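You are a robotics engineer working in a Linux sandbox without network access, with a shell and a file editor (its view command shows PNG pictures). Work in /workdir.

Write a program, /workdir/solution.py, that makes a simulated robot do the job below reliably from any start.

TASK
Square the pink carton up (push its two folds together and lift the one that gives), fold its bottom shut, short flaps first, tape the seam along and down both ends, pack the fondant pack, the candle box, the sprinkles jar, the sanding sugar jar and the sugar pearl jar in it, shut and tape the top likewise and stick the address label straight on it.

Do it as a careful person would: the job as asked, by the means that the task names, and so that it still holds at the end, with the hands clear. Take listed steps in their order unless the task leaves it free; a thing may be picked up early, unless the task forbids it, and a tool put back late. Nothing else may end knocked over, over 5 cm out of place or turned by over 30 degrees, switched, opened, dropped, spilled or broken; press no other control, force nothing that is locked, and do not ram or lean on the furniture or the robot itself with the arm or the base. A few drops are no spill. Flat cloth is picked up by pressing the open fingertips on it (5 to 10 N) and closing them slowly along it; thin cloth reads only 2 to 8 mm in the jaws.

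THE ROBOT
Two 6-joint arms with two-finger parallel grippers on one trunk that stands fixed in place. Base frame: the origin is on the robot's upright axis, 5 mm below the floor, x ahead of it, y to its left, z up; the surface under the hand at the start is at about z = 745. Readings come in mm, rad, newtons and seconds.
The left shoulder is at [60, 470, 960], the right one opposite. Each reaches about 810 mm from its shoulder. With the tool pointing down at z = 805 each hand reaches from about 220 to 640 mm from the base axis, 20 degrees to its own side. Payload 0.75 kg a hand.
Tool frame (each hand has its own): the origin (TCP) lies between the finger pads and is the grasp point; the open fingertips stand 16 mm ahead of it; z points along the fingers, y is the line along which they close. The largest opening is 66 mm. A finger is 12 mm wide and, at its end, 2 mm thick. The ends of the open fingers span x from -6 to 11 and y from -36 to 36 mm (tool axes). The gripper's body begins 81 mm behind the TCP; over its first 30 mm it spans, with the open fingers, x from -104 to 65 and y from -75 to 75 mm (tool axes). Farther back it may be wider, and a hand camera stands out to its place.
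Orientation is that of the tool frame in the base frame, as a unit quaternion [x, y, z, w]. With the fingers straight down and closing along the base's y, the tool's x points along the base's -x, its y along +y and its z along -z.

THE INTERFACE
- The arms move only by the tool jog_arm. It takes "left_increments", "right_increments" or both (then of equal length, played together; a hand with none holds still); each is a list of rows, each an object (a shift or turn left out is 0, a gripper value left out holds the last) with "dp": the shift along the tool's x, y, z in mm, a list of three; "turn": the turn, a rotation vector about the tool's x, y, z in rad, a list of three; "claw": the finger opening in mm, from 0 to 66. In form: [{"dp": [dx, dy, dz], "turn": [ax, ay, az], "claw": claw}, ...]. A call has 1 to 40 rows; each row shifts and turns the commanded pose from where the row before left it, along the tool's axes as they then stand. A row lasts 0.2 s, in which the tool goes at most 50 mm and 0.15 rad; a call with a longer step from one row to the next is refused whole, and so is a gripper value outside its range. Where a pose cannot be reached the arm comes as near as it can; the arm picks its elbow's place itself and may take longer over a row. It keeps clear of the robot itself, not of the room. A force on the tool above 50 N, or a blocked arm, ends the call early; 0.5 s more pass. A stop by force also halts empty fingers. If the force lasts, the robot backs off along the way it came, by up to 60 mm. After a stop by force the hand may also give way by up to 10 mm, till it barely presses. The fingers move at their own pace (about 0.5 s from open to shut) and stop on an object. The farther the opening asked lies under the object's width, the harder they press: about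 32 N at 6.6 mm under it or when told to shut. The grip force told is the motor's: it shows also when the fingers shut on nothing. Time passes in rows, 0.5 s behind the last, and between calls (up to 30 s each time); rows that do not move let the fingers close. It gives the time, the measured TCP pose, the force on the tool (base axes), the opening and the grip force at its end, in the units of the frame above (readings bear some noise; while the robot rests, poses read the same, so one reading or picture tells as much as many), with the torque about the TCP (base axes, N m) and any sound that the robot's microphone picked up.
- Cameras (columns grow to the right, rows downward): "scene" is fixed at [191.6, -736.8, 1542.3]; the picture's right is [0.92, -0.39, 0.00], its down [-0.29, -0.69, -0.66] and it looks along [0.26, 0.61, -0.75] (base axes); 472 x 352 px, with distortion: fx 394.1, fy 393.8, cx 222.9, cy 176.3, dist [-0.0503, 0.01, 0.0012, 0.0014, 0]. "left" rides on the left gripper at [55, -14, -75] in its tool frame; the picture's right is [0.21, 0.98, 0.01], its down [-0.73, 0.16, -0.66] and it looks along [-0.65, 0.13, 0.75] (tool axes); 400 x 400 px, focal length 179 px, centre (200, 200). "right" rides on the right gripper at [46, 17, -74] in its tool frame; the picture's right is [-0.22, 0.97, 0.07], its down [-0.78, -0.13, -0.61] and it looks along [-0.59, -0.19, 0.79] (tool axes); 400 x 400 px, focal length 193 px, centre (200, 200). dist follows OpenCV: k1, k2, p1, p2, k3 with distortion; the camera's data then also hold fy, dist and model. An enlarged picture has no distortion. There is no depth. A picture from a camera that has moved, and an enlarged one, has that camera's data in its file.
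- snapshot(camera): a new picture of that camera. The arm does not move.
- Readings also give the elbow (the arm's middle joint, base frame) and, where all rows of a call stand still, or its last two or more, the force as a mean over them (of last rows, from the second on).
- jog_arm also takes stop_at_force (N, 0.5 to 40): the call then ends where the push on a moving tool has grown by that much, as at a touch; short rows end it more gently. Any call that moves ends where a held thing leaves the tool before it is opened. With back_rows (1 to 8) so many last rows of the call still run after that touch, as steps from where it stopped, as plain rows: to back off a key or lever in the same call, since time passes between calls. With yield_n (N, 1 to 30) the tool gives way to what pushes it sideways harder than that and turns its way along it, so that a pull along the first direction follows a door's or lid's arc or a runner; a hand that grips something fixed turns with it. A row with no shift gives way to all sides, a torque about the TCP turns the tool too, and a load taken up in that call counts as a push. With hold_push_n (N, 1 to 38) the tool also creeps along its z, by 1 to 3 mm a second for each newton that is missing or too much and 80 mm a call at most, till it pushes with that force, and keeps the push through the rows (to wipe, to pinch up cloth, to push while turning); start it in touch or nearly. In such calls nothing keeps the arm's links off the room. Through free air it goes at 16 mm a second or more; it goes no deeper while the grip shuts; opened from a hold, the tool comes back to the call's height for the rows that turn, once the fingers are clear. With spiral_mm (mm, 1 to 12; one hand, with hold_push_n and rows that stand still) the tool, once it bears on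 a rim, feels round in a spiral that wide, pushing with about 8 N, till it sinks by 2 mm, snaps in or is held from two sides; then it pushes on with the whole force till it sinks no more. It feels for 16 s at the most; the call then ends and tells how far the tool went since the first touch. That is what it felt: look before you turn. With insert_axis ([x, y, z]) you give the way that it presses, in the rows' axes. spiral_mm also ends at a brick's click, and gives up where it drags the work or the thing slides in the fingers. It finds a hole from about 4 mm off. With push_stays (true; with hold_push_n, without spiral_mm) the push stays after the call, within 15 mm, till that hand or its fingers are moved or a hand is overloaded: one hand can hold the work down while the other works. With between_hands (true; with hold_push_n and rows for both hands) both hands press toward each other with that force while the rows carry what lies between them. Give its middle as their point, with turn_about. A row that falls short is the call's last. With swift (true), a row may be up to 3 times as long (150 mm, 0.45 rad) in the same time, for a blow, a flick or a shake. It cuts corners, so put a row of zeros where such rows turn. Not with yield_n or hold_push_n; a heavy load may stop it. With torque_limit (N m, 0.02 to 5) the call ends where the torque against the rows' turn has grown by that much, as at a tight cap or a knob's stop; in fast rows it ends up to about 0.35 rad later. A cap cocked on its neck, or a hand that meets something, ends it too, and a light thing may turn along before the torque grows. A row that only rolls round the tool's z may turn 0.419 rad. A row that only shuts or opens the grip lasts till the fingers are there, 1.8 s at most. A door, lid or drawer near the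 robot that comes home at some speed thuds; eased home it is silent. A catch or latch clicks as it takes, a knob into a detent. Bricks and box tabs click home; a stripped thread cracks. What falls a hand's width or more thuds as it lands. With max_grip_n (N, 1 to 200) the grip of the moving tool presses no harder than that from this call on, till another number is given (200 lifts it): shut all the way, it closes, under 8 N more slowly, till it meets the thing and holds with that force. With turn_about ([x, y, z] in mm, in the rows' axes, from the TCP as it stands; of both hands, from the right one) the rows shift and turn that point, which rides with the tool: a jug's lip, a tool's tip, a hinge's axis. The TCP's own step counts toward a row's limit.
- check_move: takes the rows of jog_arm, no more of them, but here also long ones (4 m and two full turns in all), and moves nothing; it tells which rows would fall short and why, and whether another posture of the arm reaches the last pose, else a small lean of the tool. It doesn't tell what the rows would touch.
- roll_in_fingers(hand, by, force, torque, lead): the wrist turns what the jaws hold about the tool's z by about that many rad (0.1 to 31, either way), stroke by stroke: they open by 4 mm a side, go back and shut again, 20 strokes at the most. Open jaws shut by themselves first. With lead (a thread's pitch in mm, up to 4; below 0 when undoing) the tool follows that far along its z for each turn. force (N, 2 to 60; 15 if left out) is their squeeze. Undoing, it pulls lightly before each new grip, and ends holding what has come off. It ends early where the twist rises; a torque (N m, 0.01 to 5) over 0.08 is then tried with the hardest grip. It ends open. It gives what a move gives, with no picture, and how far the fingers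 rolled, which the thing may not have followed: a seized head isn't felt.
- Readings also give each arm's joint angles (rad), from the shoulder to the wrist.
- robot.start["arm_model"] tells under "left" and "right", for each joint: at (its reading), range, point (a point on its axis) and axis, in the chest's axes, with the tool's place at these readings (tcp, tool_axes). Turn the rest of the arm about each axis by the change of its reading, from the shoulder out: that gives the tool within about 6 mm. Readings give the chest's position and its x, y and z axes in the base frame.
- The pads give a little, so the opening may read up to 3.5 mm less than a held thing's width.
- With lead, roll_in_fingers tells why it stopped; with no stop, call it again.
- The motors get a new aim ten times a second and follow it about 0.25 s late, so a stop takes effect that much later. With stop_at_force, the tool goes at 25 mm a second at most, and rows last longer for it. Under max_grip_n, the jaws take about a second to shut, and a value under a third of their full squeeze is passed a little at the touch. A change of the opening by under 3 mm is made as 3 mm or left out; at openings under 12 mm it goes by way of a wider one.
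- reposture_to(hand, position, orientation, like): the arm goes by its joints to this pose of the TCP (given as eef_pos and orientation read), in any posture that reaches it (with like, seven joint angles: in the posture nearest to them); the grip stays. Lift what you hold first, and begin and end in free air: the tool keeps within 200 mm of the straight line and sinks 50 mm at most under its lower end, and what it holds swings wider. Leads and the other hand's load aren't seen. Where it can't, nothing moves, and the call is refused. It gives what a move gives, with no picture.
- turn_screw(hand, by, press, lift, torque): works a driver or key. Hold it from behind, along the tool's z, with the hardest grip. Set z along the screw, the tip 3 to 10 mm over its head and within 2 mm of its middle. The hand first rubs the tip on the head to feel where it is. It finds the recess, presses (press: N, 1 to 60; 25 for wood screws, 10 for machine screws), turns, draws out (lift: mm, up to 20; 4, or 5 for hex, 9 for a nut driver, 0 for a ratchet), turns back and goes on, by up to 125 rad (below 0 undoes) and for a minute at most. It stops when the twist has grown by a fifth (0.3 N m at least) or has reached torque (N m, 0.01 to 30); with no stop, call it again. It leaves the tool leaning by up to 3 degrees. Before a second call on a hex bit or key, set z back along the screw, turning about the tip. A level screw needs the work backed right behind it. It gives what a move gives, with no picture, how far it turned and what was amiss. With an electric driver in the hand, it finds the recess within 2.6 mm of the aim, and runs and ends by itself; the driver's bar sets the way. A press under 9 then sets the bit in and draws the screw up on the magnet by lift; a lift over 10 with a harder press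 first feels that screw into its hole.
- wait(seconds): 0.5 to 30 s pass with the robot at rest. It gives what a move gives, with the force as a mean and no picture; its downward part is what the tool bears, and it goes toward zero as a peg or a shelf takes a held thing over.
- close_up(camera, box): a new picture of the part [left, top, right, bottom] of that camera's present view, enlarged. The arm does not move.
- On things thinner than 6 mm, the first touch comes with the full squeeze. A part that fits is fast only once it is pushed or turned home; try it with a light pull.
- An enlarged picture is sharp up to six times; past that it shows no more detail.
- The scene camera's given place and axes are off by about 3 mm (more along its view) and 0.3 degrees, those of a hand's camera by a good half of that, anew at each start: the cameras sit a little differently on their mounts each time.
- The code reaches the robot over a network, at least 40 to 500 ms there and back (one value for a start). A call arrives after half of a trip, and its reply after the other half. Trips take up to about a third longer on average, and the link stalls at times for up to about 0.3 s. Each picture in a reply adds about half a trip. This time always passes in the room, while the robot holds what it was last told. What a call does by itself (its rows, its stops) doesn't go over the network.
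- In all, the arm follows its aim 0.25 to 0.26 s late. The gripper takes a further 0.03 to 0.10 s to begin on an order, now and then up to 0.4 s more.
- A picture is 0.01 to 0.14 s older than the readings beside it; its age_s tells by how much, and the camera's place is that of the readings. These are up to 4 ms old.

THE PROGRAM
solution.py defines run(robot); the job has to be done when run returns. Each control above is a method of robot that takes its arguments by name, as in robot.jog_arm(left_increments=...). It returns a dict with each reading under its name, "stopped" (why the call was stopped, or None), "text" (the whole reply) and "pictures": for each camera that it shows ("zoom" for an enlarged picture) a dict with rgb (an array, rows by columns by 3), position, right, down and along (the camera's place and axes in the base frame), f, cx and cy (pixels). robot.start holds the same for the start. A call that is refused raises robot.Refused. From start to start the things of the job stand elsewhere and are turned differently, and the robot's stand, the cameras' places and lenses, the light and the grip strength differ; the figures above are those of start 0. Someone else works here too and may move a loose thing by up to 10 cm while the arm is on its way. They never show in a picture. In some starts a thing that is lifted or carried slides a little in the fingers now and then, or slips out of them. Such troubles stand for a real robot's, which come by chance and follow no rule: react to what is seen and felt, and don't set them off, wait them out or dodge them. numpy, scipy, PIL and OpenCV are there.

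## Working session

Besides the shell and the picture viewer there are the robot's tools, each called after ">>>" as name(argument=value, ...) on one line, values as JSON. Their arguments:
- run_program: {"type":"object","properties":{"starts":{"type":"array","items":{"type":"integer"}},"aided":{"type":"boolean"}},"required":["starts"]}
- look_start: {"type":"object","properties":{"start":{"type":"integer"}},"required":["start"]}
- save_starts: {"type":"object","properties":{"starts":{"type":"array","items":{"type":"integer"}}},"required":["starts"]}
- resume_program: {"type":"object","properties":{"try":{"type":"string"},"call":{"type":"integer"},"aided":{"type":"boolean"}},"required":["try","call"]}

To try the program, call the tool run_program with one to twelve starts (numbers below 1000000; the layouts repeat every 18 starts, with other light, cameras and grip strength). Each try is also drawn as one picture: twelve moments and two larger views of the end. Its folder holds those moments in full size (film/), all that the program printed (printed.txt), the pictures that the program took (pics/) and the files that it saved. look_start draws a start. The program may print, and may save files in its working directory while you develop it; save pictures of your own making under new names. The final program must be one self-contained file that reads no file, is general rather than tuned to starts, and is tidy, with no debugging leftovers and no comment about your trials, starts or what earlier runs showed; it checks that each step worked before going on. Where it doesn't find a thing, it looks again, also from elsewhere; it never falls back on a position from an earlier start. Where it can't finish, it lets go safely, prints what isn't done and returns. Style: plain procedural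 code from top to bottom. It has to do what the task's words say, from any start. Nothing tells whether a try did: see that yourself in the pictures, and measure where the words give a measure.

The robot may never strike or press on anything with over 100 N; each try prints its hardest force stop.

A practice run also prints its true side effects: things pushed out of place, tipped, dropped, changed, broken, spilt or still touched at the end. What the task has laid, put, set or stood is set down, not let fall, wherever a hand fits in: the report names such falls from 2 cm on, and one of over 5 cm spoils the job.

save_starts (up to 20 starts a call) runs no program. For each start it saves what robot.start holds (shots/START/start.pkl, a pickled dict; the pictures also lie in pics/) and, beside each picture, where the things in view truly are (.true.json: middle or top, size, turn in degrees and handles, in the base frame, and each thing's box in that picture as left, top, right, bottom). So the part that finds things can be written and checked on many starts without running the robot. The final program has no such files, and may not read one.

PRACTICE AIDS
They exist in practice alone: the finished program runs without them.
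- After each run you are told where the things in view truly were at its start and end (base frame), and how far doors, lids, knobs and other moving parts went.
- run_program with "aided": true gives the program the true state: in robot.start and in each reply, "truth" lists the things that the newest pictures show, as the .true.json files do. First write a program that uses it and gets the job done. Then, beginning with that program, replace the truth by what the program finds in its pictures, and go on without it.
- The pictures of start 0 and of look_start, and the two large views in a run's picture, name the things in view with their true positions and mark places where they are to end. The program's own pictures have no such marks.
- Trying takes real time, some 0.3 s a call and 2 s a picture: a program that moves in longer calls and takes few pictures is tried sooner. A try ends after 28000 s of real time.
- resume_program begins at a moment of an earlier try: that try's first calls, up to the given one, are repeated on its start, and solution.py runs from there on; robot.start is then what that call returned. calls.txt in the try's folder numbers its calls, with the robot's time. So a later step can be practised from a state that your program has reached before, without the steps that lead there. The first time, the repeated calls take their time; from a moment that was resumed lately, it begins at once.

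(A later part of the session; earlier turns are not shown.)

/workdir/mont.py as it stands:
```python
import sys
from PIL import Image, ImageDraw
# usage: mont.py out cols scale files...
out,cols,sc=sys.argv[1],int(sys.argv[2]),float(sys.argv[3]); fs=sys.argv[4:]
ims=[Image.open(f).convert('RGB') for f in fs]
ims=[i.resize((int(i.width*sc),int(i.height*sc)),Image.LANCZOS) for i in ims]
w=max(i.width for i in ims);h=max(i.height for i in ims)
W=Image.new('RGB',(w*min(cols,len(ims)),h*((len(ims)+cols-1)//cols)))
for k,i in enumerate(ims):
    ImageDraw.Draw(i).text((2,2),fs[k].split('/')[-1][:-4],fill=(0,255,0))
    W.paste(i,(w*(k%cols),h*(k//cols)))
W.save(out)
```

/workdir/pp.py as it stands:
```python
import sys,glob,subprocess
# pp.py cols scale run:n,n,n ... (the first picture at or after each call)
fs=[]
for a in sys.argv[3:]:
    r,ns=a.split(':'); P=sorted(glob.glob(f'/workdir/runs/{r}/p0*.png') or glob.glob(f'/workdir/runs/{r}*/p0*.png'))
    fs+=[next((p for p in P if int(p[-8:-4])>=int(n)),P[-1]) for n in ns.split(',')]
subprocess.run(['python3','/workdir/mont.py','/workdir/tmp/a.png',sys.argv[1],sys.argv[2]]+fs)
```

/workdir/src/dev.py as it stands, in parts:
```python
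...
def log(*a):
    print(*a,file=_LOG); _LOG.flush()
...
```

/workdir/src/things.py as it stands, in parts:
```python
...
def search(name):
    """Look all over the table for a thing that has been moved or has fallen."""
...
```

```bash
cd /workdir && cat src/tape.py
```

```text
# ---------------------------------------------------------------- the tape gun

GUN_TILT = spin(vec(0, 1, 0), 20)
ROLLER = vec(-192, -32, -8) @ GUN_TILT           # in the tool frame
GUN_AXES = GUN_TILT.T @ np.diag([-1.0, 1, -1])
GUN_POINTS = ROLLER + np.vstack([lattice((-154, -46, 3), (6, 114, 3), (-28, 28, 2)), lattice((0, 14, 2), (-14, 14, 2), (-28, 28, 2))]) @ GUN_AXES.T


def gun_ways(swing, lift=0):
    """Way points that roll the gun, which lies on its side, up onto its roller; it is shifted and turned by `swing`."""
    handle, u = vec(*S["seen"]["gun"][:2], S["table"] + 29), heading(S["seen"]["gun"][2])
    v, ways = np.cross(UP, u), []
    R, p, foot = aim(-UP, x=-u) @ GUN_TILT, handle + 45 * u - 6 * UP, handle + 232 * u - 40 * v - 29 * UP
    for roll, pitch in ((0, 0), (17, 5), (35, 10), (52, 15), (70, 20), (85, 30), (91, 40)):
        t = min(roll / 70, 1)
        Q = spin(UP, swing[2] * t) @ spin(v, pitch) @ spin(u, roll)
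        ways.append(way(vec(*p[:2] + swing[:2] * t, S["table"] + (Q @ (p - foot))[2] + lift * t + max(pitch - 28, 0)), Q @ R))
    return ways


def best_swing():
    """The least shift and turn with which the arm gets the gun up, clear of the other things."""
    swings, others = [], [S["things"]["leaflet"], PLATFORM, block(S["work"], spin(UP, S["yaw"]), (230, 170, 360))]
    for swing in lattice((-100, 100, 5), (-50, 150, 5), (-90, 30, 9)):
        ways = gun_ways(swing)
        rollers = np.array([w["p"] + w["R"] @ ROLLER for w in ways])
        if on_table(rollers).min() > min(on_table(rollers)[0] - 5, 25) and reaches("right", raised(ways[0], 100), *ways, raised(ways[-1], 115)):
            room = min(gaps(np.vstack([hand_points(w["p"], w["R"], 20), w["p"] + GUN_POINTS @ w["R"].T]), others).min() for w in ways)
            swings.append((5 * min(room, 35) - np.linalg.norm(rollers[-1] - rollers[0]) - 0.3 * abs(swing[2]), swing))
    if not swings:
        raise Failed("the tape gun is out of reach")
    log('swing', *max(swings, key=lambda s: s[0]))
    return max(swings, key=lambda s: s[0])[1]


def take_gun():
    for _ in range(5):
        before, S["swing"] = S["seen"]["gun"], best_swing()
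        ways = gun_ways(S["swing"])
        travel(right=onto("right", dict(raised(ways[0], 100), claw=60), *ways))
        if look_for("gun", "right") and np.abs(S["seen"]["gun"] - before).max() < 16:
            ways = gun_ways(S["swing"])
            travel(right=dict(raised(ways[0], 50), claw=45))
            move(right=[ways[0], way(claw=0), way()], speed=80, max_grip_n=200)
            rep('gun', 'right')
            if 12 < opening("right") < 28:
                move(right=ways[1:] + [raised(ways[-1], 115)], speed=100)
            if 12 < opening("right") < 28:
                S["held"] = "gun", "right", *aimed("right")
                return
            let_go("right", 50)
    raise Failed("the tape gun could not be taken")


def return_gun():
    """Lay the gun down where it first lay, unless it was moved since. It settles a little ahead of where it is let go."""
    home, swing = S.setdefault("gun home", (S["seen"]["gun"], S["swing"]))
    if np.linalg.norm((S["seen"]["gun"] - home)[:2]) < 45:
        S["swing"] = swing
        note("gun", home - np.r_[12 * heading(home[2] + 30), 0, 0, 0])
    ways, S["slid"] = gun_ways(S["swing"], 12)[::-1], np.zeros(3)
    travel(right=onto("right", raised(ways[0], 115), *ways))
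    S["held"] = None
    move(right=ways + [way(claw=45), way(), raised(ways[-1], 120)], speed=100)


def recover_gun():
    """Find the gun that has slipped out of the fingers, and take it back to its place."""
    place, swing = S["seen"]["gun"], S["swing"]
    search("gun")
    take_gun()
    note("gun", place)
    S["swing"] = swing
    return_gun()


def see_held_gun():
    """Find how the gun sits in the fingers, from where its blue and orange parts end. Tells whether it sits well."""
    view, (p, R), chance, spread = snap("right"), pose("right"), np.random.default_rng(0), vec(8, 1.5, 5, 1.5, 10, 1)
    edges = ([((x, 10 * side, 11), (0, side, 0)) for x, side in lattice((-50, 45, 10), (-1, 1, 2))]
             + [((72.5, y, 11), (1, 0, 0)) for y in np.linspace(-6, 6, 8)]
             + [((132, 27, 22) + 37.5 * heading(deg), heading(deg)) for deg in range(170, 340, 8)]
             + [((118, -25, z), (0, 1, 0)) for z in np.linspace(-10, 25, 8)])
    points = ROLLER + (np.cumsum(edges, axis=1).reshape(-1, 3) - (232, -33.5, 0)) @ GUN_AXES.T
    best = chance.normal(size=(3000, 6))
    for step in np.maximum(12 * 0.82 ** np.arange(18), 2.5):
        trials = chance.choice(best, 3000) + 0.9 * chance.multivariate_normal(np.zeros(6), np.cov(best.T), 3000)
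        shifts, turns = np.hsplit(trials * spread, 2)
        pixels = project(view, p + (points @ rotmat(np.radians(-turns)) + shifts[:, None]) @ R.T)
        at, warmer = pixels[:, ::2], pixels[:, 1::2] - pixels[:, ::2]
        warmer *= step / (np.linalg.norm(warmer, axis=2, keepdims=True) + 1e-6)
        warmth = cv2.GaussianBlur(view["tint"][..., 0] - view["tint"][..., 1], (0, 0), step / 2.5)
        scores = np.nansum(np.tanh((sample(warmth, at + warmer) - sample(warmth, at - warmer)) / 0.6), 1) - 0.15 * (trials ** 2).sum(1)
        best = trials[np.argsort(scores)[-100:]]
    S["slid"] = (best.mean(0) * spread)[::2]
    log(f"[{S['robot'].n}] held gun", S["slid"], 'err', held_gun()[0] - true_gun()[0], round(scores.max()))
    return (np.abs(S["slid"]) < (18, 9, 12)).all()


def held_gun():
    """The roller's place and the gun's axes in the tool frame."""
    x, z, pitch = S.get("slid", (0, 0, 0))
    return spin(vec(0, 1, 0), pitch) @ ROLLER + (x, 0, z), spin(vec(0, 1, 0), pitch) @ GUN_AXES


def gun_at(box, s, z, lean, ahead=0, up=0):
    """A way point with the gun's roller at s along the seam and z over it, and its handle leaning toward the robot."""
    (C, a, m), (roller, axes) = box, held_gun()
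    R, push = spin(m, -lean) @ np.column_stack([-UP, a, -m]) @ axes.T, ahead * a + up * UP
    return way(C + s * a - 2 * m + z * UP - R @ roller, R, push=np.r_[push, np.cross(R @ roller / 1000, push)])


def choose_work_place(height):
    """Where the carton of that height is to stand: as far ahead as the leaflet leaves room for the gun, up to a limit."""
    leaflet = S["things"]["leaflet"]
    for x in range(415, 344, -5):
        S["work"], S["yaw"] = vec(max(x, S["edge"] + 147), WORK_Y, S["table"]), np.interp(x, (345, 385), (-9, -15))
        far = gun_at((S["work"] + height * UP, heading(S["yaw"]), heading(S["yaw"] + 90)), 142, -60, -7)
        if ((leaflet["centre"] - far["p"] - GUN_POINTS @ far["R"].T) @ leaflet["axes"][:, 0]).min() > -10:
            return


def tape_wall(box, s, lean, heights, torque):
    """Roll along an end wall in short steps, while the left hand pushes the other way.

    The gun twists in the fingers, so the wrist turns on till it bears enough or the tape is heard to run off; at the
    far end the roller sinks with that. As the handle prises the fingers apart, it creeps toward a right angle with them."""
    def roll(z, share, twist):
        point, width = gun_at(box, s, z + min(7 * twist, 16) * (s > 0), lean, -3 * np.sign(s) * share, -share), opening("right")
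        point["push"][3:] += np.sign(s) * twist * box[2]
        move(right=point, left=pushing(way(), 2.5 * np.sign(s) * share * box[1] - 12 * UP), speed=30)
        S["slid"][2] += (20 - S["slid"][2]) * 0.065 * (opening("right") - width)
        _LOG.write('tw %.2f w %.1f ' % (twist, opening('right'))); rp(box)
        return "rip" in S["heard"], torque + np.sign(s) * moment("right") @ pose("right")[1][:, 2]

    twist, ran = 0, roll(heights[0], 0.4, 0)[0]
    for z in heights[1:] if ran else heights:
        ran, lack = roll(z, 1, twist)
        while not ran and lack > 0.04 and twist < 5.5:
            twist += (1 + twist / 4) * (lack + 0.06)
            ran, lack = roll(z, 1, twist)


def tape_ways(box):
    """The gun's way points at the far end, on the seam, at the near end and for the cut."""
    return [[gun_at(box, *place) for place in places] for places in (
        ((144, -31, -7), (128, 2, -7), (130, 36, -5)),
        ((100, 40, 0), (94, 28, 0), (93, 14, 0, 0, -6), (80, 14, 0, -1, -8), (40, 14, 0, -1, -9)),
        ((-95, 14, 10, -1, -9), (-112, 15, 20, -1, -2), (-138, 14, 35, -1), (-142, 0, 52, -1), (-135, -13, 58, 0, -1)),
        ((-125, -44, 52, 2, -1), (-126, -48, 42, 2, -2), (-130, -48, 30, 2, -2), (-180, -20, 30), (-190, 60, 0)))]


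def bring_gun(box):
    """Fetch the gun to the carton's far end, and take it anew if it has slid far in the fingers."""
    for attempt in range(S.get('first', 0), 4):
        take_gun()
        travel(right=onto("right", raised(tape_ways(box)[0][0], 30 * UP - 130 * box[2])))
        if (see_held_gun() or attempt > 1) and reaches("right", *sum(tape_ways(box), []), most=604):
            return
        return_gun()
    raise Failed("the tape gun does not stay firm in the fingers")


def roll_tape(box, torque):
    """Lay the tape up the far end, along the seam and down the near end, and cut it there."""
    C, a, m = box
    hold = pushing(way(), -12 * UP)
    far = tape_ways(box)[0]
    travel(right=raised(far[0], -30 * m))
    travel(right=far[0], speed=60)
    rp(box); mark('pre')
    tape_wall(box, 125, -7, (-33, -22, -11, 2), torque)
    far = tape_ways(box)[0]
    move(left=hold, right=far[1:], speed=40)
    for _ in range(4):
        if pose("right")[0][2] < far[-1]["p"][2] - 5:
            travel(right=far[-1], speed=40)
    rp(box)
    see_held_gun()
    top, near = tape_ways(box)[1:3]
    move(right=top, speed=40); rp(box)
    anchor = on_flap(box, "left", 90, 28, hooked(spin(UP, -70) @ a), -30, 1, 12, 66, 1)
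    lift_left_hand()
    travel(left=[onto("left", raised(anchor, 60 * UP + 25 * m), anchor), raised(anchor, 12)])
    move(left=[raised(anchor, 0), anchor], speed=60); rp(box); mark('anchor')
    move(right=near, speed=50); rp(box)
    tape_wall(box, -125, 57, (-13, -22, -31, -40), torque)
    cut = tape_ways(box)[3]
    move(left=hold, right=cut, speed=50); rp(box)
    travel(left=[way(), raised(anchor, 30 * UP + 15 * m), raised(anchor, 90 * UP + 100 * m)], right=[way(), way(), raised(cut[-1], 50 * a - 150 * m)]); mark('cut')


def tape_is_on():
    """Look down past each end of the carton: the tape has to run along the whole seam and on down the wall."""
    C, a, m = see_carton()
    if S["standing"][[5, 7]].min() < 70:
        return False
    shares = []
    for end, beyond in ((1, 174), (-1, 196)):
        eye, tilts = C + end * beyond * a - 10 * m + 124 * UP, [aim(slant(a, pitch), x=end * a) for pitch in (90, 80, 70, 60)]
        places = [way(eye + R @ vec(-46, 0, 74), R, 66) for R in tilts]
        travel(right=onto("right", max(places, key=lambda place: reaches("right", place, most=600))))
        view = snap("right")
        bare = likeness(view, S["pink"]["right"] + (0.1, 0), (0.2, 0.1))
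        for strip in (lattice((20, 105, 18), (-10, 10, 3), (1, 0, 1)), lattice((113, 0, 1), (-10, 10, 3), (-28, -4, 13))):
            shares.append(np.mean(sample(bare, project(view, C + strip[None] @ np.array([end * a, m, UP]))) < 0.2))
        log(f"[{S['robot'].n}] wall", end, ''.join('.#'[int(b < 0.2)] for b in sample(bare, project(view, C + lattice((113, 0, 1), (0, 0, 1), (0, -100, 26))[None] @ np.array([end * a, m, UP])))[0]))
    stand_back(["right"])
    log('tape', np.round(shares, 2).tolist())
    return min(shares) > 0.8


def tape_end():
    """Tape the folded end, and go over it again with more force where the tape has not taken."""
    for again, torque in enumerate((1.12, 1.25, 1.35, 1.35)):
        try:
            if again:
                S["folds"] = vec(90, 70, 90, 70)
                fold_left_flap()
            hold_shut()
            box = carton_box()
            bring_gun(box)
            roll_tape(box, torque)
            stand_back(["left"])
            return_gun()
        except Failed as why:
            log('RETRY', why)
            retreat()
            S["folds"] = vec(90, 70, 90, 70)
        if tape_is_on():
            return
    raise Failed("the tape does not run along the seam and down both ends")
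```

```bash
cd /workdir && awk '/MARK anchor call 268/,/MARK pre call 328/' runs/146_start64/log.txt | cut -c1-230 | head -40; echo ......; awk '/MARK anchor call 858/,/MARK pre call 1014/' runs/146_start64/log.txt | cut -c1-230 | grep -v "^\[.*carton \[" | head -70
```

```text
MARK anchor call 268 t 425.5 03:35:43
  [269] heard: snap
[271]  TRUE bbf=90 fbf=53 lbf=90 rbf=90 btf=2 bw=88 lw=92 carton:[ 378 -244  867] y-13 t90
Mz 0.43 moved [ 1. -0.]   roller [-133.3   17.4  -20.5] in hand [-16.   1.  46.] [-2.4 -6.8  0.6] lean 55.3 skew 3.7 cant -5.1
tw 0.00 w 22.1 [273]  TRUE bbf=90 fbf=53 lbf=90 rbf=90 btf=2 bw=88 lw=92 carton:[ 378 -244  867] y-13 t90
Mz 0.70 moved [1. 1.]   roller [-129.5   24.1  -17.7] in hand [-16.  -3.  48.] [-2.4 -6.5  1.7] lean 54.0 skew 5.1 cant -6.1
tw 0.00 w 22.1 [275]  TRUE bbf=90 fbf=53 lbf=90 rbf=90 btf=2 bw=88 lw=92 carton:[ 378 -243  867] y-13 t90
Mz 1.05 moved [0. 1.]   roller [-129.2   24.2  -20.4] in hand [-15.  -9.  49.] [-2.1 -5.9  3.6] lean 52.4 skew 4.8 cant -6.1
tw 0.13 w 22.4 [277]  TRUE bbf=90 fbf=53 lbf=90 rbf=90 btf=2 bw=88 lw=92 carton:[ 378 -243  867] y-13 t90
Mz 1.11 moved [0. 1.]   roller [-128.7   24.5  -20. ] in hand [-15. -10.  50.] [-2.  -5.8  3.8] lean 52.6 skew 4.7 cant -6.2
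tw 0.13 w 22.4 [279]  TRUE bbf=90 fbf=53 lbf=90 rbf=90 btf=2 bw=88 lw=92 carton:[ 378 -243  867] y-13 t90
Mz 1.09 moved [0. 1.]   roller [-129.2   22.5  -34.9] in hand [-15. -13.  52.] [-2.4 -5.4  4.6] lean 52.3 skew 4.6 cant -5.9
tw 0.13 w 22.4 [281]  TRUE bbf=90 fbf=53 lbf=90 rbf=90 btf=2 bw=88 lw=92 carton:[ 378 -243  867] y-13 t90
Mz 1.09 moved [0. 1.]   roller [-129.    19.9  -45.1] in hand [-15. -15.  50.] [-1.9 -5.9  5.2] lean 51.9 skew 4.5 cant -5.1
tw 0.13 w 22.4 [283]  TRUE bbf=90 fbf=53 lbf=90 rbf=90 btf=2 bw=88 lw=92 carton:[ 378 -243  867] y-13 t90
Mz 1.20 moved [0. 1.]   roller [-129.1   22.5  -53.8] in hand [-15. -15.  52.] [-2.5 -5.4  5. ] lean 52.0 skew 4.5 cant -5.9
[285]  TRUE bbf=90 fbf=50 lbf=90 rbf=90 btf=2 bw=88 lw=92 carton:[ 378 -243  867] y-13 t90
Mz -0.04 moved [0. 1.]   roller [-203.5   24.    67.6] in hand [-11. -13.  51.] [-2.3 -5.8  4.7] lean -4.9 skew -2.4 cant -8.2
MARK cut call 286 t 451.1 03:36:15
[293] carton [ 387. -164.  -13.   92.   71.   52.   90.   52.] err [-0.9  0.7 -0.1] 92 in 0.87 out 0.02 [63 79 52]
[293]  TRUE bbf=53 fbf=50 lbf=89 rbf=89 btf=2 bw=88 lw=92 rw=92 carton:[ 374 -242  867] y-12 t90
[296] carton [ 387. -164.  -13.   92.   85.   51.   90.   52.] err [-1.   0.9 -0.2] 92 in 0.87 out 0.02 [64 83 53]
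[296]  TRUE bbf=53 fbf=50 lbf=89 rbf=89 btf=2 bw=88 lw=92 rw=92 carton:[ 374 -242  867] y-12 t90
[298] crease t=479.6 | l p[ 305 -118  933] e[-1  1 -1] F[ 2 -7 14] M[ 2 -1  1] w0.0 | r p[ 294 -226 1147] e[0 0 0] F[ 1 -1 -5] M[ 0 -2  1] w65.7
[302] carton [ 387. -164.  -12.   91.   89.   89.   89.   52.] err [ 0.2 -0.2  0.1] 92 in 0.89 out 0.01 [31 71 52]
[302]  TRUE bbf=90 fbf=50 lbf=90 rbf=90 btf=2 ltf=-0 bw=88 lw=92 carton:[ 374 -242  867] y-12 t90
[307] carton [ 386. -164.  -12.   90.   90.   91.   90.   89.] err [-1.   0.7  0.4] 92 in 0.93 out 0.02 [23 20 51]
[307]  TRUE bbf=90 fbf=90 lbf=90 rbf=90 btf=2 ftf=1 ltf=-0 bw=88 lw=92 rw=92 carton:[ 373 -242  867] y-13 t90
[310] hold t=490.7 | l p[ 277 -121  910] e[ 1  3 -2] F[ 1 -6 16] M[-1 -4  0] w66.0 | r p[ 396 -162  937] e[-2  0 -1] F[ 1  0 17] M[4 0 2] w65.7
[311]  TRUE bbf=90 fbf=90 lbf=90 rbf=90 btf=2 ltf=-0 bw=88 lw=92 rw=92 carton:[ 373 -242  867] y-13 t90
[316] carton [ 386. -164.  -12.   92.   89.   86.   90.   90.] err [-0.4  0.5  0.4] 92 in 0.91 out 0.01 [39 76 48]
[316]  TRUE bbf=90 fbf=90 lbf=90 rbf=90 btf=2 ltf=-0 bw=88 lw=92 carton:[ 373 -242  867] y-13 t90
swing 72.55986518481198 [ 50. 150. -90.]
[320] seen gun [ 350. -720.   55.] err [-1.6 -1.6  0.2] sc 0.67 [0.1 0.2] gun 0.81 0.00
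[322] gun t=503.8 | r p[ 377 -684  767] e[ 1 -2  1] F[-7  3  4] M[-2 -2  2] w21.8
[325] held gun [ 5.5  1.8 -0.2] err [ 6.6 -5.1 -1.9] 31
[328]  TRUE bbf=90 fbf=90 lbf=90 btf=2 ltf=-0 bw=88 lw=92 carton:[ 373 -242  867] y-13 t90
Mz 0.15 moved [ 0. -0.]   roller [150.6   0.5 -38.6] in hand [-1.  5.  3.] [ -0.5 -20.3  -0.6] lean -6.4 skew -0.6 cant 0.3
MARK pre call 328 t 516.4 03:37:24
......
MARK anchor call 858 t 1331.3 03:49:51
  [859] heard: rip, rip, rip
[861]  TRUE fbf=90 btf=90 ftf=90 ltf=90 rtf=90 bw=88 lw=92 rw=92 carton:[ 340 -247  793] y171 t90
Mz 0.48 moved [0. 0.]   roller [-127.9    9.7  -10.6] in hand [-9.  4. 19.] [ -1.6 -15.   -0.3] lean 56.8 skew 0.6 cant -3.1
tw 0.00 w 22.1 [863]  TRUE fbf=90 btf=90 ftf=90 ltf=90 rtf=90 bw=88 lw=92 rw=92 carton:[ 340 -247  793] y171 t90
Mz 0.64 moved [0. 0.]   roller [-128.    16.3  -12.9] in hand [-8. -4. 21.] [ -2.2 -14.7   2.1] lean 53.9 skew 1.9 cant -4.2
tw 0.00 w 22.4 [865]  TRUE fbf=90 btf=90 ftf=90 ltf=90 rtf=90 bw=88 lw=92 rw=92 carton:[ 340 -247  793] y171 t90
Mz 1.10 moved [0. 0.]   roller [-127.3   18.1  -15. ] in hand [-8. -8. 24.] [ -1.5 -13.7   3.4] lean 52.8 skew 2.4 cant -4.1
tw 0.00 w 22.4 [867]  TRUE fbf=90 btf=90 ftf=90 ltf=90 rtf=90 bw=88 lw=92 rw=92 carton:[ 340 -247  793] y171 t90
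Mz 1.04 moved [0. 0.]   roller [-126.9   15.9  -27.8] in hand [ -8. -12.  24.] [ -2.4 -13.9   4.2] lean 52.6 skew 1.6 cant -4.1
tw 0.14 w 22.4 [869]  TRUE fbf=90 btf=90 ftf=90 ltf=90 rtf=90 bw=88 lw=92 rw=92 carton:[ 340 -247  793] y171 t90
Mz 1.07 moved [0. 0.]   roller [-127.8   15.7  -28.8] in hand [ -7. -14.  24.] [ -2.1 -14.    5.1] lean 52.3 skew 1.7 cant -4.0
tw 0.26 w 23.1 [871]  TRUE fbf=90 btf=90 ftf=90 ltf=90 rtf=90 bw=88 lw=92 rw=92 carton:[ 340 -247  793] y171 t90
Mz 1.20 moved [0. 0.]   roller [-128.    16.8  -30.8] in hand [ -6. -19.  26.] [ -1.9 -13.3   6.3] lean 51.5 skew 1.7 cant -4.2
tw 0.26 w 23.1 [873]  TRUE fbf=90 btf=90 ftf=90 ltf=90 rtf=90 bw=88 lw=92 rw=92 carton:[ 340 -247  793] y171 t90
Mz 1.14 moved [0. 0.]   roller [-128.    15.9  -39.8] in hand [ -7. -21.  28.] [ -0.5 -12.4   6.9] lean 51.5 skew 2.8 cant -3.1
tw 0.26 w 23.1 [875]  TRUE fbf=90 btf=90 ftf=90 ltf=90 rtf=90 bw=88 lw=92 rw=92 carton:[ 340 -247  793] y171 t90
Mz 1.05 moved [0. 0.]   roller [-128.3   14.9  -49.2] in hand [ -6. -21.  28.] [ -1.  -12.8   7.2] lean 51.4 skew 2.0 cant -3.2
tw 0.40 w 23.1 [877]  TRUE fbf=90 btf=90 ftf=90 ltf=90 rtf=90 bw=88 lw=92 rw=92 carton:[ 340 -247  793] y171 t90
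Mz 1.12 moved [0. 0.]   roller [-128.4   14.5  -49.3] in hand [ -5. -22.  28.] [ -0.9 -12.9   7.7] lean 51.4 skew 2.1 cant -3.0
  [878] heard: snap
[879]  TRUE fbf=90 btf=90 ftf=90 ltf=90 rtf=90 bw=88 lw=92 rw=92 carton:[ 340 -247  793] y171 t90
Mz 0.00 moved [0. 0.]   roller [-189.3   33.6   68.7] in hand [-13.  -1.  47.] [ 0.7 -6.5  1.6] lean -1.6 skew 0.3 cant -11.1
MARK cut call 880 t 1359.5 03:50:36
[887]  TRUE fbf=90 btf=90 ftf=90 ltf=90 rtf=90 bw=88 lw=92 rw=92 carton:[ 339 -246  793] y172 t90
[889] wall 1 ##########################
[891] wall -1 ##...........#############
[893] restate right [-15 -15   0  13  10 -17] [-12  -9  -1  11   4 -17]
tape [1.0, 1.0, 1.0, 0.13]
[896]  TRUE fbf=90 btf=90 ftf=90 ltf=90 rtf=90 bw=88 lw=92 rw=92 carton:[ 339 -246  793] y172 t90
[898] crease t=1402.7 | l p[ 271 -129  859] e[ 4  1 -3] F[0 3 8] M[ 0 -1 -1] w0.0 | r p[ 256 -378 1045] e[0 0 0] F[6 1 3] M[-1  0 -2] w65.7
[902]  TRUE fbf=90 btf=90 ftf=90 ltf=90 rtf=90 bw=88 lw=92 rw=92 carton:[ 340 -247  793] y172 t90
[907]  TRUE fbf=90 btf=90 ftf=90 ltf=90 rtf=90 bw=88 lw=92 rw=92 carton:[ 340 -247  793] y172 t90
  [910] left hand out of reach, approached as far as the arm can: row 3 (row 3: the arm would meet the robot's body; short by 29.0 mm and 0.052 rad)
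[910] hold t=1414.8 | l p[ 243 -133  837] e[ 2  2 -2] F[ 0 -2  5] M[2 1 1] w65.3 | r p[ 359 -168  863] e[-4 -1 -3] F[ 0 -2 19] M[4 2 2] w65.0
[911]  TRUE fbf=90 btf=90 ftf=90 ltf=90 rtf=90 bw=88 lw=92 rw=92 carton:[ 340 -247  793] y172 t90
[916]  TRUE fbf=90 btf=90 ftf=90 ltf=90 rtf=90 bw=88 lw=92 rw=92 carton:[ 340 -247  793] y172 t90
swing 72.55986518481198 [ 50. 150. -90.]
[920] seen gun [ 352. -718.   56.] err [-0.7 -0.1  0.9] sc 0.67 [0.2 0.2] gun 0.82 0.00
[922] gun t=1427.7 | r p[ 376 -680  767] e[0 0 0] F[ 3 -2  7] M[1 3 0] w22.1
[925] held gun [ 3.4  2.  -0.1] err [ 3.9 -3.9 -0.7] 30
[928]  TRUE btf=90 ftf=90 ltf=90 rtf=90 bw=88 lw=92 rw=92 carton:[ 340 -247  793] y172 t90
Mz 0.19 moved [ 0. -0.]   roller [146.7  -0.2 -34.2] in hand [-0.  4.  2.] [  1.4 -20.   -0.1] lean -6.6 skew 1.1 cant -0.4
MARK pre call 928 t 1440.2 03:51:59
tw 0.00 w 21.8 [930]  TRUE fbf=90 btf=90 ftf=90 ltf=90 rtf=90 bw=88 lw=92 rw=92 carton:[ 340 -247  793] y172 t90
Mz -0.42 moved [-0. -0.]   roller [127.6  -1.1 -41.6] in hand [-1.  4.  3.] [ -0.9 -19.9  -0.7] lean -7.3 skew -1.7 cant 0.1
  [931] heard: rip
tw 0.00 w 21.8 [932]  TRUE fbf=90 btf=90 ftf=90 ltf=90 rtf=90 bw=88 lw=92 rw=92 carton:[ 340 -247  793] y172 t90
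Mz -0.88 moved [-0. -0.]   roller [128.   -0.  -41.7] in hand [-2.  6.  4.] [ -1.6 -19.8  -1.3] lean -7.2 skew -2.4 cant 0.1
  [933] heard: rip
tw 0.00 w 21.8 [934]  TRUE fbf=90 btf=90 ftf=90 ltf=90 rtf=90 bw=88 lw=92 rw=92 carton:[ 340 -247  793] y172 t90
Mz -0.93 moved [-0. -0.]   roller [127.4  -0.8 -33.5] in hand [-2.  9.  2.] [  0.5 -19.7  -1.9] lean -7.3 skew -0.0 cant -0.4
tw 0.00 w 21.8 [936]  TRUE btf=90 ftf=90 ltf=90 rtf=90 bw=88 lw=92 rw=92 carton:[ 340 -247  793] y172 t90
Mz -0.94 moved [-0. -0.]   roller [127.8  -1.1 -21.6] in hand [-2.  9.  3.] [  0.5 -19.6  -2. ] lean -7.2 skew 0.1 cant -0.3
tw 0.37 w 22.4 [938]  TRUE fbf=90 btf=90 ftf=90 ltf=90 rtf=90 bw=88 lw=92 rw=92 carton:[ 340 -247  793] y172 t90
Mz -1.10 moved [-0. -0.]   roller [128.4   1.4 -21.5] in hand [-4. 16.  5.] [  0.7 -18.9  -3.7] lean -7.3 skew 0.3 cant -1.0
tw 0.61 w 22.8 [940]  TRUE fbf=90 btf=90 ftf=90 ltf=90 rtf=90 bw=88 lw=92 rw=92 carton:[ 340 -247  793] y172 t90
Mz -1.03 moved [-0. -0.]   roller [127.4   2.9 -19.5] in hand [-6. 21.  8.] [ -1.4 -18.1  -5.7] lean -7.3 skew -1.5 cant -0.6
tw 0.93 w 23.4 [942]  TRUE fbf=90 btf=90 ftf=90 ltf=90 rtf=90 bw=88 lw=92 rw=92 carton:[ 340 -247  793] y172 t90
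Mz -1.11 moved [-0. -0.]   roller [127.4   0.4 -19.5] in hand [-6. 27.  8.] [  1.  -17.7  -7. ] lean -7.3 skew 1.1 cant -1.0
tw 1.17 w 23.8 [944]  TRUE fbf=90 btf=90 ftf=90 ltf=90 rtf=90 bw=88 lw=92 rw=92 carton:[ 340 -247  793] y172 t90
Mz -1.05 moved [-0. -0.]   roller [126.4   2.2 -19. ] in hand [-8. 30. 12.] [ -1.2 -16.8  -8.3] lean -7.8 skew -1.2 cant -0.5
tw 1.51 w 23.8 [946]  TRUE fbf=90 btf=90 ftf=90 ltf=90 rtf=90 bw=88 lw=92 rw=92 carton:[ 340 -247  793] y172 t90
Mz -1.18 moved [-0. -0.]   roller [127.5   1.3 -18. ] in hand [-9. 36. 13.] [ -1.2 -16.4  -9.9] lean -7.8 skew -1.2 cant -0.5
tw 1.69 w 24.1 [948]  TRUE fbf=90 btf=90 ftf=90 ltf=90 rtf=90 bw=88 lw=92 rw=92 carton:[ 340 -247  793] y172 t90
Mz -1.24 moved [-0. -0.]   roller [128.2   2.7 -17.8] in hand [-10.  40.  16.] [ -2.7 -15.8 -11.4] lean -7.9 skew -2.8 cant -0.6
  [949] heard: rip
tw 1.69 w 24.4 [950]  TRUE fbf=90 btf=90 ftf=90 ltf=90 rtf=90 bw=88 lw=92 rw=92 carton:[ 340 -247  793] y172 t90
Mz -0.97 moved [-0. -0.]   roller [127.   -0.   -5.2] in hand [-10.  40.  13.] [  0.3 -16.1 -10.8] lean -8.4 skew 0.6 cant -0.9
[954]  TRUE fbf=90 btf=90 ftf=90 ltf=90 rtf=90 bw=88 lw=92 rw=92 carton:[ 340 -247  793] y172 t90
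```

```bash
cd /workdir && awk '/MARK pre call 237/,/MARK anchor call 268/' runs/146_start64/log.txt | grep -v TRUE | cut -c1-200 | tail -12; echo ....; awk '/MARK anchor call 962/,/MARK pre call 1014/' runs/146_start64/log.txt | grep -v TRUE | cut -c1-200 | head -20; awk '/MARK pre call 928/,/MARK anchor call 962/' runs/146_start64/log.txt | grep -v TRUE | cut -c1-200 | tail -6; echo ...; awk '/MARK anchor call 1048/,/MARK ttape/' runs/146_start64/log.txt | grep -v TRUE | cut -c1-200;  python3 pp.py 3 1.0 146_start64:891,879,877
```

```text
Mz -1.03 moved [ 0. -1.]   roller [126.4   4.3 -20.2] in hand [-5. 21.  7.] [  0.  -18.3  -5. ] lean -7.6 skew 1.0 cant 0.1
Mz -0.93 moved [ 0. -1.]   roller [127.1   3.3 -19. ] in hand [-6. 24.  8.] [  0.8 -17.9  -5.7] lean -7.8 skew 1.9 cant -0.4
Mz -1.06 moved [ 0. -1.]   roller [125.6   4.3 -17.3] in hand [-7. 27. 10.] [ -0.2 -17.4  -6.8] lean -8.5 skew 1.0 cant -0.3
Mz -1.06 moved [ 0. -1.]   roller [127.    4.3 -17.4] in hand [-8. 30. 10.] [ -0.  -17.3  -7.6] lean -8.3 skew 1.0 cant -0.3
Mz -1.18 moved [ 0. -1.]   roller [127.9   3.  -17.3] in hand [-8. 34. 10.] [  1.8 -16.9  -8.4] lean -8.5 skew 2.8 cant -0.9
  [258] heard: rip
Mz -1.06 moved [ 0. -1.]   roller [127.4   0.2  -6.4] in hand [-8. 34. 10.] [  3.2 -16.9  -8.5] lean -8.4 skew 4.1 cant -0.6
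Mz -0.03 moved [ 0. -1.]   roller [151.5  15.3  18.7] in hand [-13.  24.  23.] [ -2.5 -13.7  -6.1] lean -0.1 skew -3.3 cant -2.9
[262] held gun [-0.9  1.2  6.1] err [  6.  -23.7  -4. ] 29
Mz 0.40 moved [ 1. -1.]   roller [45.2 19.6 18.5] in hand [-14.   3.  42.] [-2.6 -8.3 -0.4] lean 0.4 skew -3.3 cant -6.1
Mz 0.32 moved [ 1. -0.]   roller [40.9 23.9 18.7] in hand [-15.   1.  46.] [-2.9 -7.2  0.4] lean -0.5 skew -3.5 cant -7.1
MARK anchor call 268 t 425.5 03:35:43
....
MARK anchor call 962 t 1468.1 03:52:48
RETRY the right arm does not reach [  81. -128.  992.]
[963] restate left [0 0 0 0 0 0] [ 0  0  1  0 -2 -2]
[964] restate right [0 0 0 0 0 0] [ 0  0 -1 -3  1 -1]
  [966] heard: snap
[974] carton [ 352. -170.   -8.   89.   84.   91.   83.   88.] err [-0.5 -0.1 -0.1] 92 in 0.64 out 0.02 [104 113 101]
[976] wall 1 ##########################
[978] wall -1 ##...........#############
tape [1.0, 1.0, 1.0, 0.1]
[982] carton [ 352. -170.   -8.   88.   86.   91.   84.   86.] err [-1.1  0.2  0.3] 92 in 0.65 out 0.02 [108  94  60]
[984] crease t=1519.7 | l p[ 270 -133  859] e[ 3 -1 -2] F[0 3 7] M[ 0 -1  1] w0.0 | r p[ 257 -379 1043] e[0 0 0] F[5 1 1] M[-1  0 -1] w65.7
[988] carton [ 353. -171.   -8.   88.   90.   87.   86.   92.] err [-0.3 -0.6 -0.1] 92 in 0.74 out 0.02 [31 83 86]
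[993] carton [ 353. -169.   -8.   88.   90.   94.   88.   93.] err [ 0.2  1.  -0.3] 92 in 0.66 out 0.02 [29 12 78]
  [996] left hand out of reach, approached as far as the arm can: row 3 (row 3: the arm would meet the robot's body; short by 30.0 mm and 0.052 rad)
[996] hold t=1531.6 | l p[ 242 -136  838] e[ 2  1 -1] F[ 0 -3  5] M[2 1 1] w65.3 | r p[ 358 -168  862] e[-5  0 -3] F[ 1  0 19] M[4 1 2] w65.0
[1002] carton [ 353. -171.   -7.   88.   90.   92.   87.   92.] err [-0.5 -0.4  0.1] 92 in 0.75 out 0.02 [32 76 62]
swing 72.55986518481198 [ 50. 150. -90.]
[1006] seen gun [ 356. -719.   54.] err [-0.   0.2  0.4] sc 0.67 [0.1 0.2] gun 0.82 0.00
[1008] gun t=1544.9 | r p[ 380 -683  764] e[-1 -1 -2] F[ 0 -1  4] M[1 2 1] w21.8
[1011] held gun [ 2.2 -1.6  0. ] err [ 5.3 -4.4 -0.2] 27
[955] held gun [-2.4  1.7 11.5] err [  3.7 -12.3  -4.4] 32
  [956] heard: rip, rip
Mz 0.30 moved [-0. -0.]   roller [49.   8.8 16.9] in hand [-17.   4.  47.] [-3.8 -7.  -0.8] lean 1.3 skew -5.1 cant -2.0
[959] restate left [ -3  -3   6  20  20 -13] [-3 -7 -3  5  0 -7]
Mz 0.27 moved [-0. -0.]   roller [48.3  9.2 16.9] in hand [-16.   4.  48.] [-3.4 -7.  -0.7] lean 1.2 skew -4.7 cant -1.9
MARK anchor call 962 t 1468.1 03:52:48
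...
MARK anchor call 1048 t 1584.5 03:54:58
  [1049] heard: rip, rip, rip
Mz 0.46 moved [-0.  0.]   roller [-140.4   -0.2  -22.3] in hand [ -5. -11.   7.] [ -2.2 -17.8   3.8] lean 52.5 skew -2.2 cant -1.0
Mz 0.30 moved [-0.  0.]   roller [-126.8    2.2  -17.8] in hand [-6. -9.  6.] [ -3.1 -18.3   3.1] lean 52.7 skew -2.9 cant -2.3
  [1054] heard: rip
Mz 0.89 moved [-0.  0.]   roller [-126.9    3.5  -16.9] in hand [ -6. -10.   7.] [ -2.8 -17.9   3.5] lean 52.7 skew -2.4 cant -2.2
Mz 1.10 moved [-0.  0.]   roller [-127.9    1.7  -28.7] in hand [ -5. -11.   5.] [ -2.2 -18.4   3.9] lean 52.4 skew -2.3 cant -1.1
Mz 1.18 moved [-0.  0.]   roller [-126.6    5.1  -29.5] in hand [ -6. -16.   9.] [ -2.8 -17.6   5.2] lean 52.8 skew -2.1 cant -2.2
Mz 1.19 moved [-0.  0.]   roller [-127.5    4.9  -31.3] in hand [ -5. -22.   9.] [ -2.5 -17.3   6.9] lean 52.2 skew -2.2 cant -2.1
Mz 1.14 moved [-0.  0.]   roller [-127.3    3.   -30.5] in hand [ -5. -23.  11.] [ -2.6 -16.8   7.4] lean 52.8 skew -2.1 cant -2.2
Mz 1.25 moved [-0.  0.]   roller [-128.2    0.7  -31.5] in hand [ -4. -28.  11.] [ -1.8 -16.5   8.8] lean 52.8 skew -1.6 cant -1.2
Mz 1.41 moved [-0.  0.]   roller [-127.8    0.5  -31.1] in hand [ -4. -29.  12.] [ -1.5 -16.4   9.4] lean 53.0 skew -1.5 cant -1.1
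  [1068] heard: rip
Mz 1.47 moved [-0.  0.]   roller [-127.9    5.   -38.9] in hand [ -4. -31.  13.] [ -2.2 -16.1   9.6] lean 53.4 skew -1.5 cant -2.1
Mz 1.32 moved [-0.  0.]   roller [-127.1    4.3  -47. ] in hand [ -4. -30.  13.] [ -1.9 -16.3   9.7] lean 53.7 skew -1.9 cant -2.0
  [1072] heard: snap
Mz -0.02 moved [-0.  0.]   roller [-190.3   34.1   64. ] in hand [-18.  -0.  46.] [ 2.7 -5.4  1.3] lean -1.4 skew 2.6 cant -10.7
MARK cut call 1074 t 1614.6 03:55:41
[1081] carton [ 351. -169.   -8.   89.   90.   91.   84.   88.] err [-0.7  0.2  0. ] 92 in 0.64 out 0.02 [106  97  92]
[1083] wall 1 .#########################
[1085] wall -1 ##########################
[1087] restate right [-15  -1 -11  11  10 -20] [-11  -1 -11   9   5 -15]
tape [1.0, 1.0, 1.0, 0.97]
MARK ttape call 1087 t 1650.2 03:56:04
```

View /workdir/tmp/a.png

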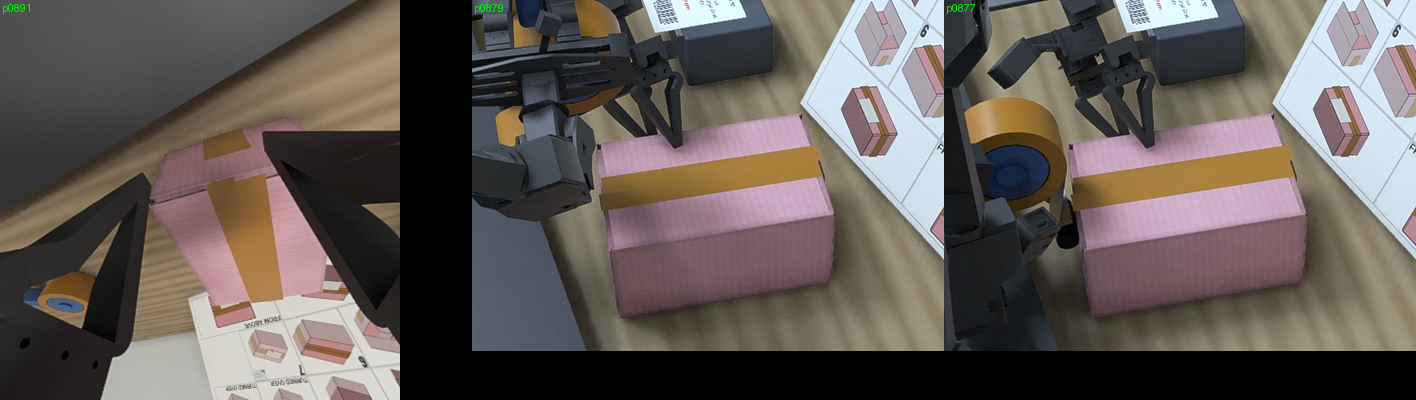

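```bash
cd /workdir && cat > tmp/t10.py <<'EOF'
import glob,re,sys,numpy as np
for f in sorted(sum([glob.glob(f'/workdir/runs/{r}_start*/log.txt') for r in sys.argv[1:]],[])):
    T=open(f).read(); parts=T.split('MARK pre')[1:]
    for P in parts:
        P=re.split('MARK [bt]tape',P)[0]
        def rows(t): return [(float(m[1]),np.array(m[2].split(),float),np.array(m[4].split(),float),float(m[6]),float(m[7])) for m in re.finditer(r'Mz (\S+) moved .*?roller \[(.*?)\] in hand \[(.*?)\] \[(.*?)\] lean (\S+) skew (\S+) cant (\S+)',t)]
        A=P.split('MARK anchor'); a=rows(A[0]); b=rows(A[1].split('MARK cut')[0].split('RETRY')[0]) if len(A)>1 else []
        res=re.search(r'tape \[.*\]',P); est=re.findall(r'held gun \[(.*?)\]',A[0])
        s=f.split('/')[-2].replace('start','')
        if len(a)>4: s+=' far y%3.0f M%.2f tw%3.0f | look p%3.0f tw%3.0f est%3.0f | top y%3.0f p%3.0f rips%d'%(a[-4][1][1],max(-r[0] for r in a),a[-4][2][2],20+a[-3][2][1],a[-3][2][2],float(est[0].split()[2]),a[-1][1][1],20+a[-1][2][1],A[0].split('held gun')[1].count('rip'))
        if len(b)>2: s+=' | near y%3.0f p%3.0f M%.2f cant%3.0f'%(max([r[1][1] for r in b[1:-1]],key=abs),20+b[-2][2][1],max(r[0] for r in b),b[-2][4])
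        ok=res and min(eval(res[0][5:]))>0.8
        print(s,'' if ok else 'FAIL '+(res[0] if res else ''))
EOF
python3 tmp/t10.py 142 144 146
```

```text
142_36 far y  3 M1.13 tw -4 | look p  1 tw -2 est  1 | top y  2 p  0 rips2 | near y -6 p -1 M1.07 cant -0 
142_36 far y -2 M1.01 tw -3 | look p  3 tw -2 est  3 | top y  0 p  2 rips2 | near y -2 p  3 M1.07 cant -0 
142_40 far y -2 M1.12 tw -4 | look p  2 tw -3 est  2 | top y  4 p  3 rips2 | near y  3 p  3 M1.03 cant -2 
142_40 far y -3 M0.96 tw -2 | look p  1 tw -3 est  1 | top y -2 p  1 rips2 | near y -3 p  1 M1.10 cant -1 
142_43 far y  1 M0.97 tw -4 | look p  6 tw -2 est  7 | top y  2 p  6 rips2 | near y -3 p  8 M1.08 cant -0 
142_43 far y 11 M1.02 tw -4 | look p  4 tw -2 est  3 | top y -1 p  3 rips2 | near y  9 p  4 M1.08 cant -1 
142_45 far y -2 M1.10 tw-20 | look p  8 tw -0 est  8 | top y  1 p  7 rips2 | near y -6 p 11 M1.07 cant  1 FAIL 
142_48 far y -0 M1.22 tw -2 | look p  0 tw -2 est  1 | top y -1 p  0 rips2 | near y -6 p  0 M1.28 cant  1 
142_48 far y  1 M1.16 tw -2 | look p  1 tw -2 est  1 | top y -4 p  0 rips2 | near y -1 p  0 M1.32 cant  0 
142_49 far y  3 M1.05 tw -3 | look p  1 tw -3 est  2 | top y -4 p  1 rips2 | near y-14 p  0 M1.03 cant  2 
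142_49 far y -3 M1.12 tw -2 | look p  1 tw -3 est  1 | top y -2 p  0 rips2 | near y -2 p -1 M1.19 cant -0 
142_50 far y -3 M1.10 tw -1 | look p -0 tw -1 est -1 | top y -1 p -0 rips2 | near y -9 p -0 M1.25 cant  1 
142_50 far y -5 M1.22 tw -2 | look p  1 tw -2 est  2 | top y-11 p  0 rips2 | near y -8 p -0 M1.30 cant  1 
144_55 far y  2 M0.98 tw -9 | look p  5 tw -2 est  6 | top y  2 p  5 rips2 | near y -6 p  6 M1.19 cant  0 
144_55 far y -3 M1.00 tw-10 | look p  6 tw -1 est  6 | top y  4 p  5 rips2 | near y  5 p  8 M1.07 cant -1 
144_56 far y 10 M1.04 tw-17 | look p  6 tw -0 est  7 | top y  1 p  6 rips2 | near y -6 p 10 M1.05 cant  2 FAIL tape [1.0, 1.0, 1.0, 0.0]
144_56 far y  4 M1.15 tw-19 | look p  7 tw -1 est 10 | top y -6 p  6 rips2 | near y -8 p 11 M1.27 cant  3 
144_56 far y  6 M1.05 tw-17 | look p  8 tw -1 est 10 | top y -1 p  8 rips2 | near y -7 p 13 M1.14 cant  1 
144_57 far y  4 M1.03 tw -4 | look p  0 tw -3 est  0 | top y  4 p -0 rips2 | near y  2 p -0 M1.00 cant  1 
144_57 far y  1 M1.00 tw -4 | look p  1 tw -4 est  1 | top y  0 p  0 rips2 | near y 11 p  3 M1.04 cant -1 
144_60 far y-24 M1.11 tw -2 | look p  1 tw -3 est  3 | top y-25 p -1 rips0 | near y-21 p -2 M1.13 cant  3 FAIL tape [0.04, 0.0, 0.43, 0.03]
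144_60 far y -2 M1.17 tw -4 | look p -2 tw -4 est -2 | top y -7 p -3 rips2 | near y-11 p -4 M1.22 cant  1 
144_60 far y  5 M1.04 tw -2 | look p  1 tw -2 est -0 | top y  4 p  0 rips2 | near y  4 p  0 M1.22 cant -1 
144_62 far y -6 M1.08 tw -4 | look p  3 tw -2 est  4 | top y -2 p  3 rips2 | near y -6 p  3 M1.19 cant  0 
144_62 far y -1 M0.98 tw -3 | look p  3 tw -2 est  4 | top y -3 p  2 rips2 | near y  2 p  2 M1.03 cant -0 
144_63 far y  0 M1.02 tw -4 | look p  1 tw -4 est  1 | top y -4 p  0 rips2 | near y-16 p -1 M1.03 cant  1 
144_63 far y -1 M1.04 tw -3 | look p  1 tw -2 est -1 | top y -4 p  0 rips2 | near y -6 p -1 M1.04 cant -1 
144_64 far y  3 M1.05 tw -3 | look p  1 tw -3 est  2 | top y -3 p  0 rips2 | near y-16 p -1 M1.02 cant  2 
144_65 far y  3 M1.10 tw-15 | look p  8 tw -1 est  8 | top y  2 p  7 rips2 | near y -8 p  8 M1.08 cant  1 
144_69 far y  1 M1.00 tw -3 | look p  2 tw -2 est  3 | top y  2 p  2 rips2 | near y -4 p  3 M1.00 cant  1 
144_69 far y -3 M1.09 tw -3 | look p  0 tw -2 est  1 | top y  2 p  0 rips2 | near y -6 p -0 M1.14 cant -0 
144_70 far y  2 M0.98 tw -3 | look p  1 tw -3 est  0 | top y -0 p -0 rips2 | near y -8 p -1 M1.12 cant  1 
144_70 far y -1 M1.05 tw -3 | look p  2 tw -3 est  1 | top y  0 p  1 rips2 | near y -3 p  0 M1.07 cant -0 
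144_71 far y  1 M1.02 tw-18 | look p  8 tw -0 est  9 | top y -3 p  8 rips2 | near y -5 p 12 M1.06 cant  2 
144_71 far y  8 M0.97 tw-16 | look p  8 tw -0 est  9 | top y -5 p  7 rips2 | near y -4 p 13 M1.06 cant  1 FAIL tape [0.83, 0.31, 1.0, 1.0]
144_71 far y  7 M1.08 tw-18 | look p  9 tw -0 est  9 | top y -2 p  8 rips2 | near y  5 p 14 M1.27 cant  1 FAIL tape [1.0, 0.31, 1.0, 1.0]
144_71 far y  1 M1.30 tw-21 | look p  8 tw -1 est  8 | top y -5 p  7 rips2 | near y -5 p 13 M1.36 cant  2 FAIL tape [1.0, 0.31, 1.0, 1.0]
146_45 far y  0 M1.14 tw-21 | look p  7 tw -1 est  7 | top y -6 p  6 rips2 | near y -6 p 11 M1.35 cant  2 
146_45 far y  2 M1.17 tw-21 | look p  8 tw -0 est  9 | top y -2 p  8 rips2 | near y -5 p 13 M1.26 cant  1 
146_64 far y  0 M1.18 tw -8 | look p  6 tw -6 est  6 | top y 24 p 13 rips0 | near y 24 p 15 M1.20 cant -6 FAIL 
146_64 far y  3 M1.34 tw-11 | look p 11 tw -3 est 11 | top y  5 p 11 rips2 | near y -3 p 12 M1.40 cant -0 
146_64 far y  3 M1.11 tw -6 | look p  2 tw -5 est  2 | top y 15 p  5 rips2 | near y 18 p  7 M1.20 cant -3 FAIL tape [1.0, 1.0, 1.0, 0.13]
146_64 far y -0 M1.24 tw-11 | look p 12 tw -3 est 12 | top y  9 p 13 rips2 FAIL tape [1.0, 1.0, 1.0, 0.1]
146_64 far y  2 M1.36 tw-10 | look p  2 tw  4 est  3 | top y  2 p  2 rips2 | near y  5 p  4 M1.47 cant -2 
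146_65 far y  2 M0.97 tw-12 | look p  5 tw -1 est  5 | top y -2 p  4 rips1 | near y-10 p  7 M1.35 cant  1 
146_65 far y -1 M1.15 tw-15 | look p  6 tw -1 est  6 | top y  2 p  5 rips2 | near y -8 p  9 M1.16 cant  1 
146_71 far y  9 M1.13 tw-19 | look p  7 tw -0 est  6 | top y  1 p  6 rips2 | near y  3 p 12 M1.23 cant  2 
146_71 far y  1 M1.15 tw-22 | look p  8 tw -0 est  8 | top y  1 p  8 rips2 | near y -6 p 12 M1.22 cant  1 
```

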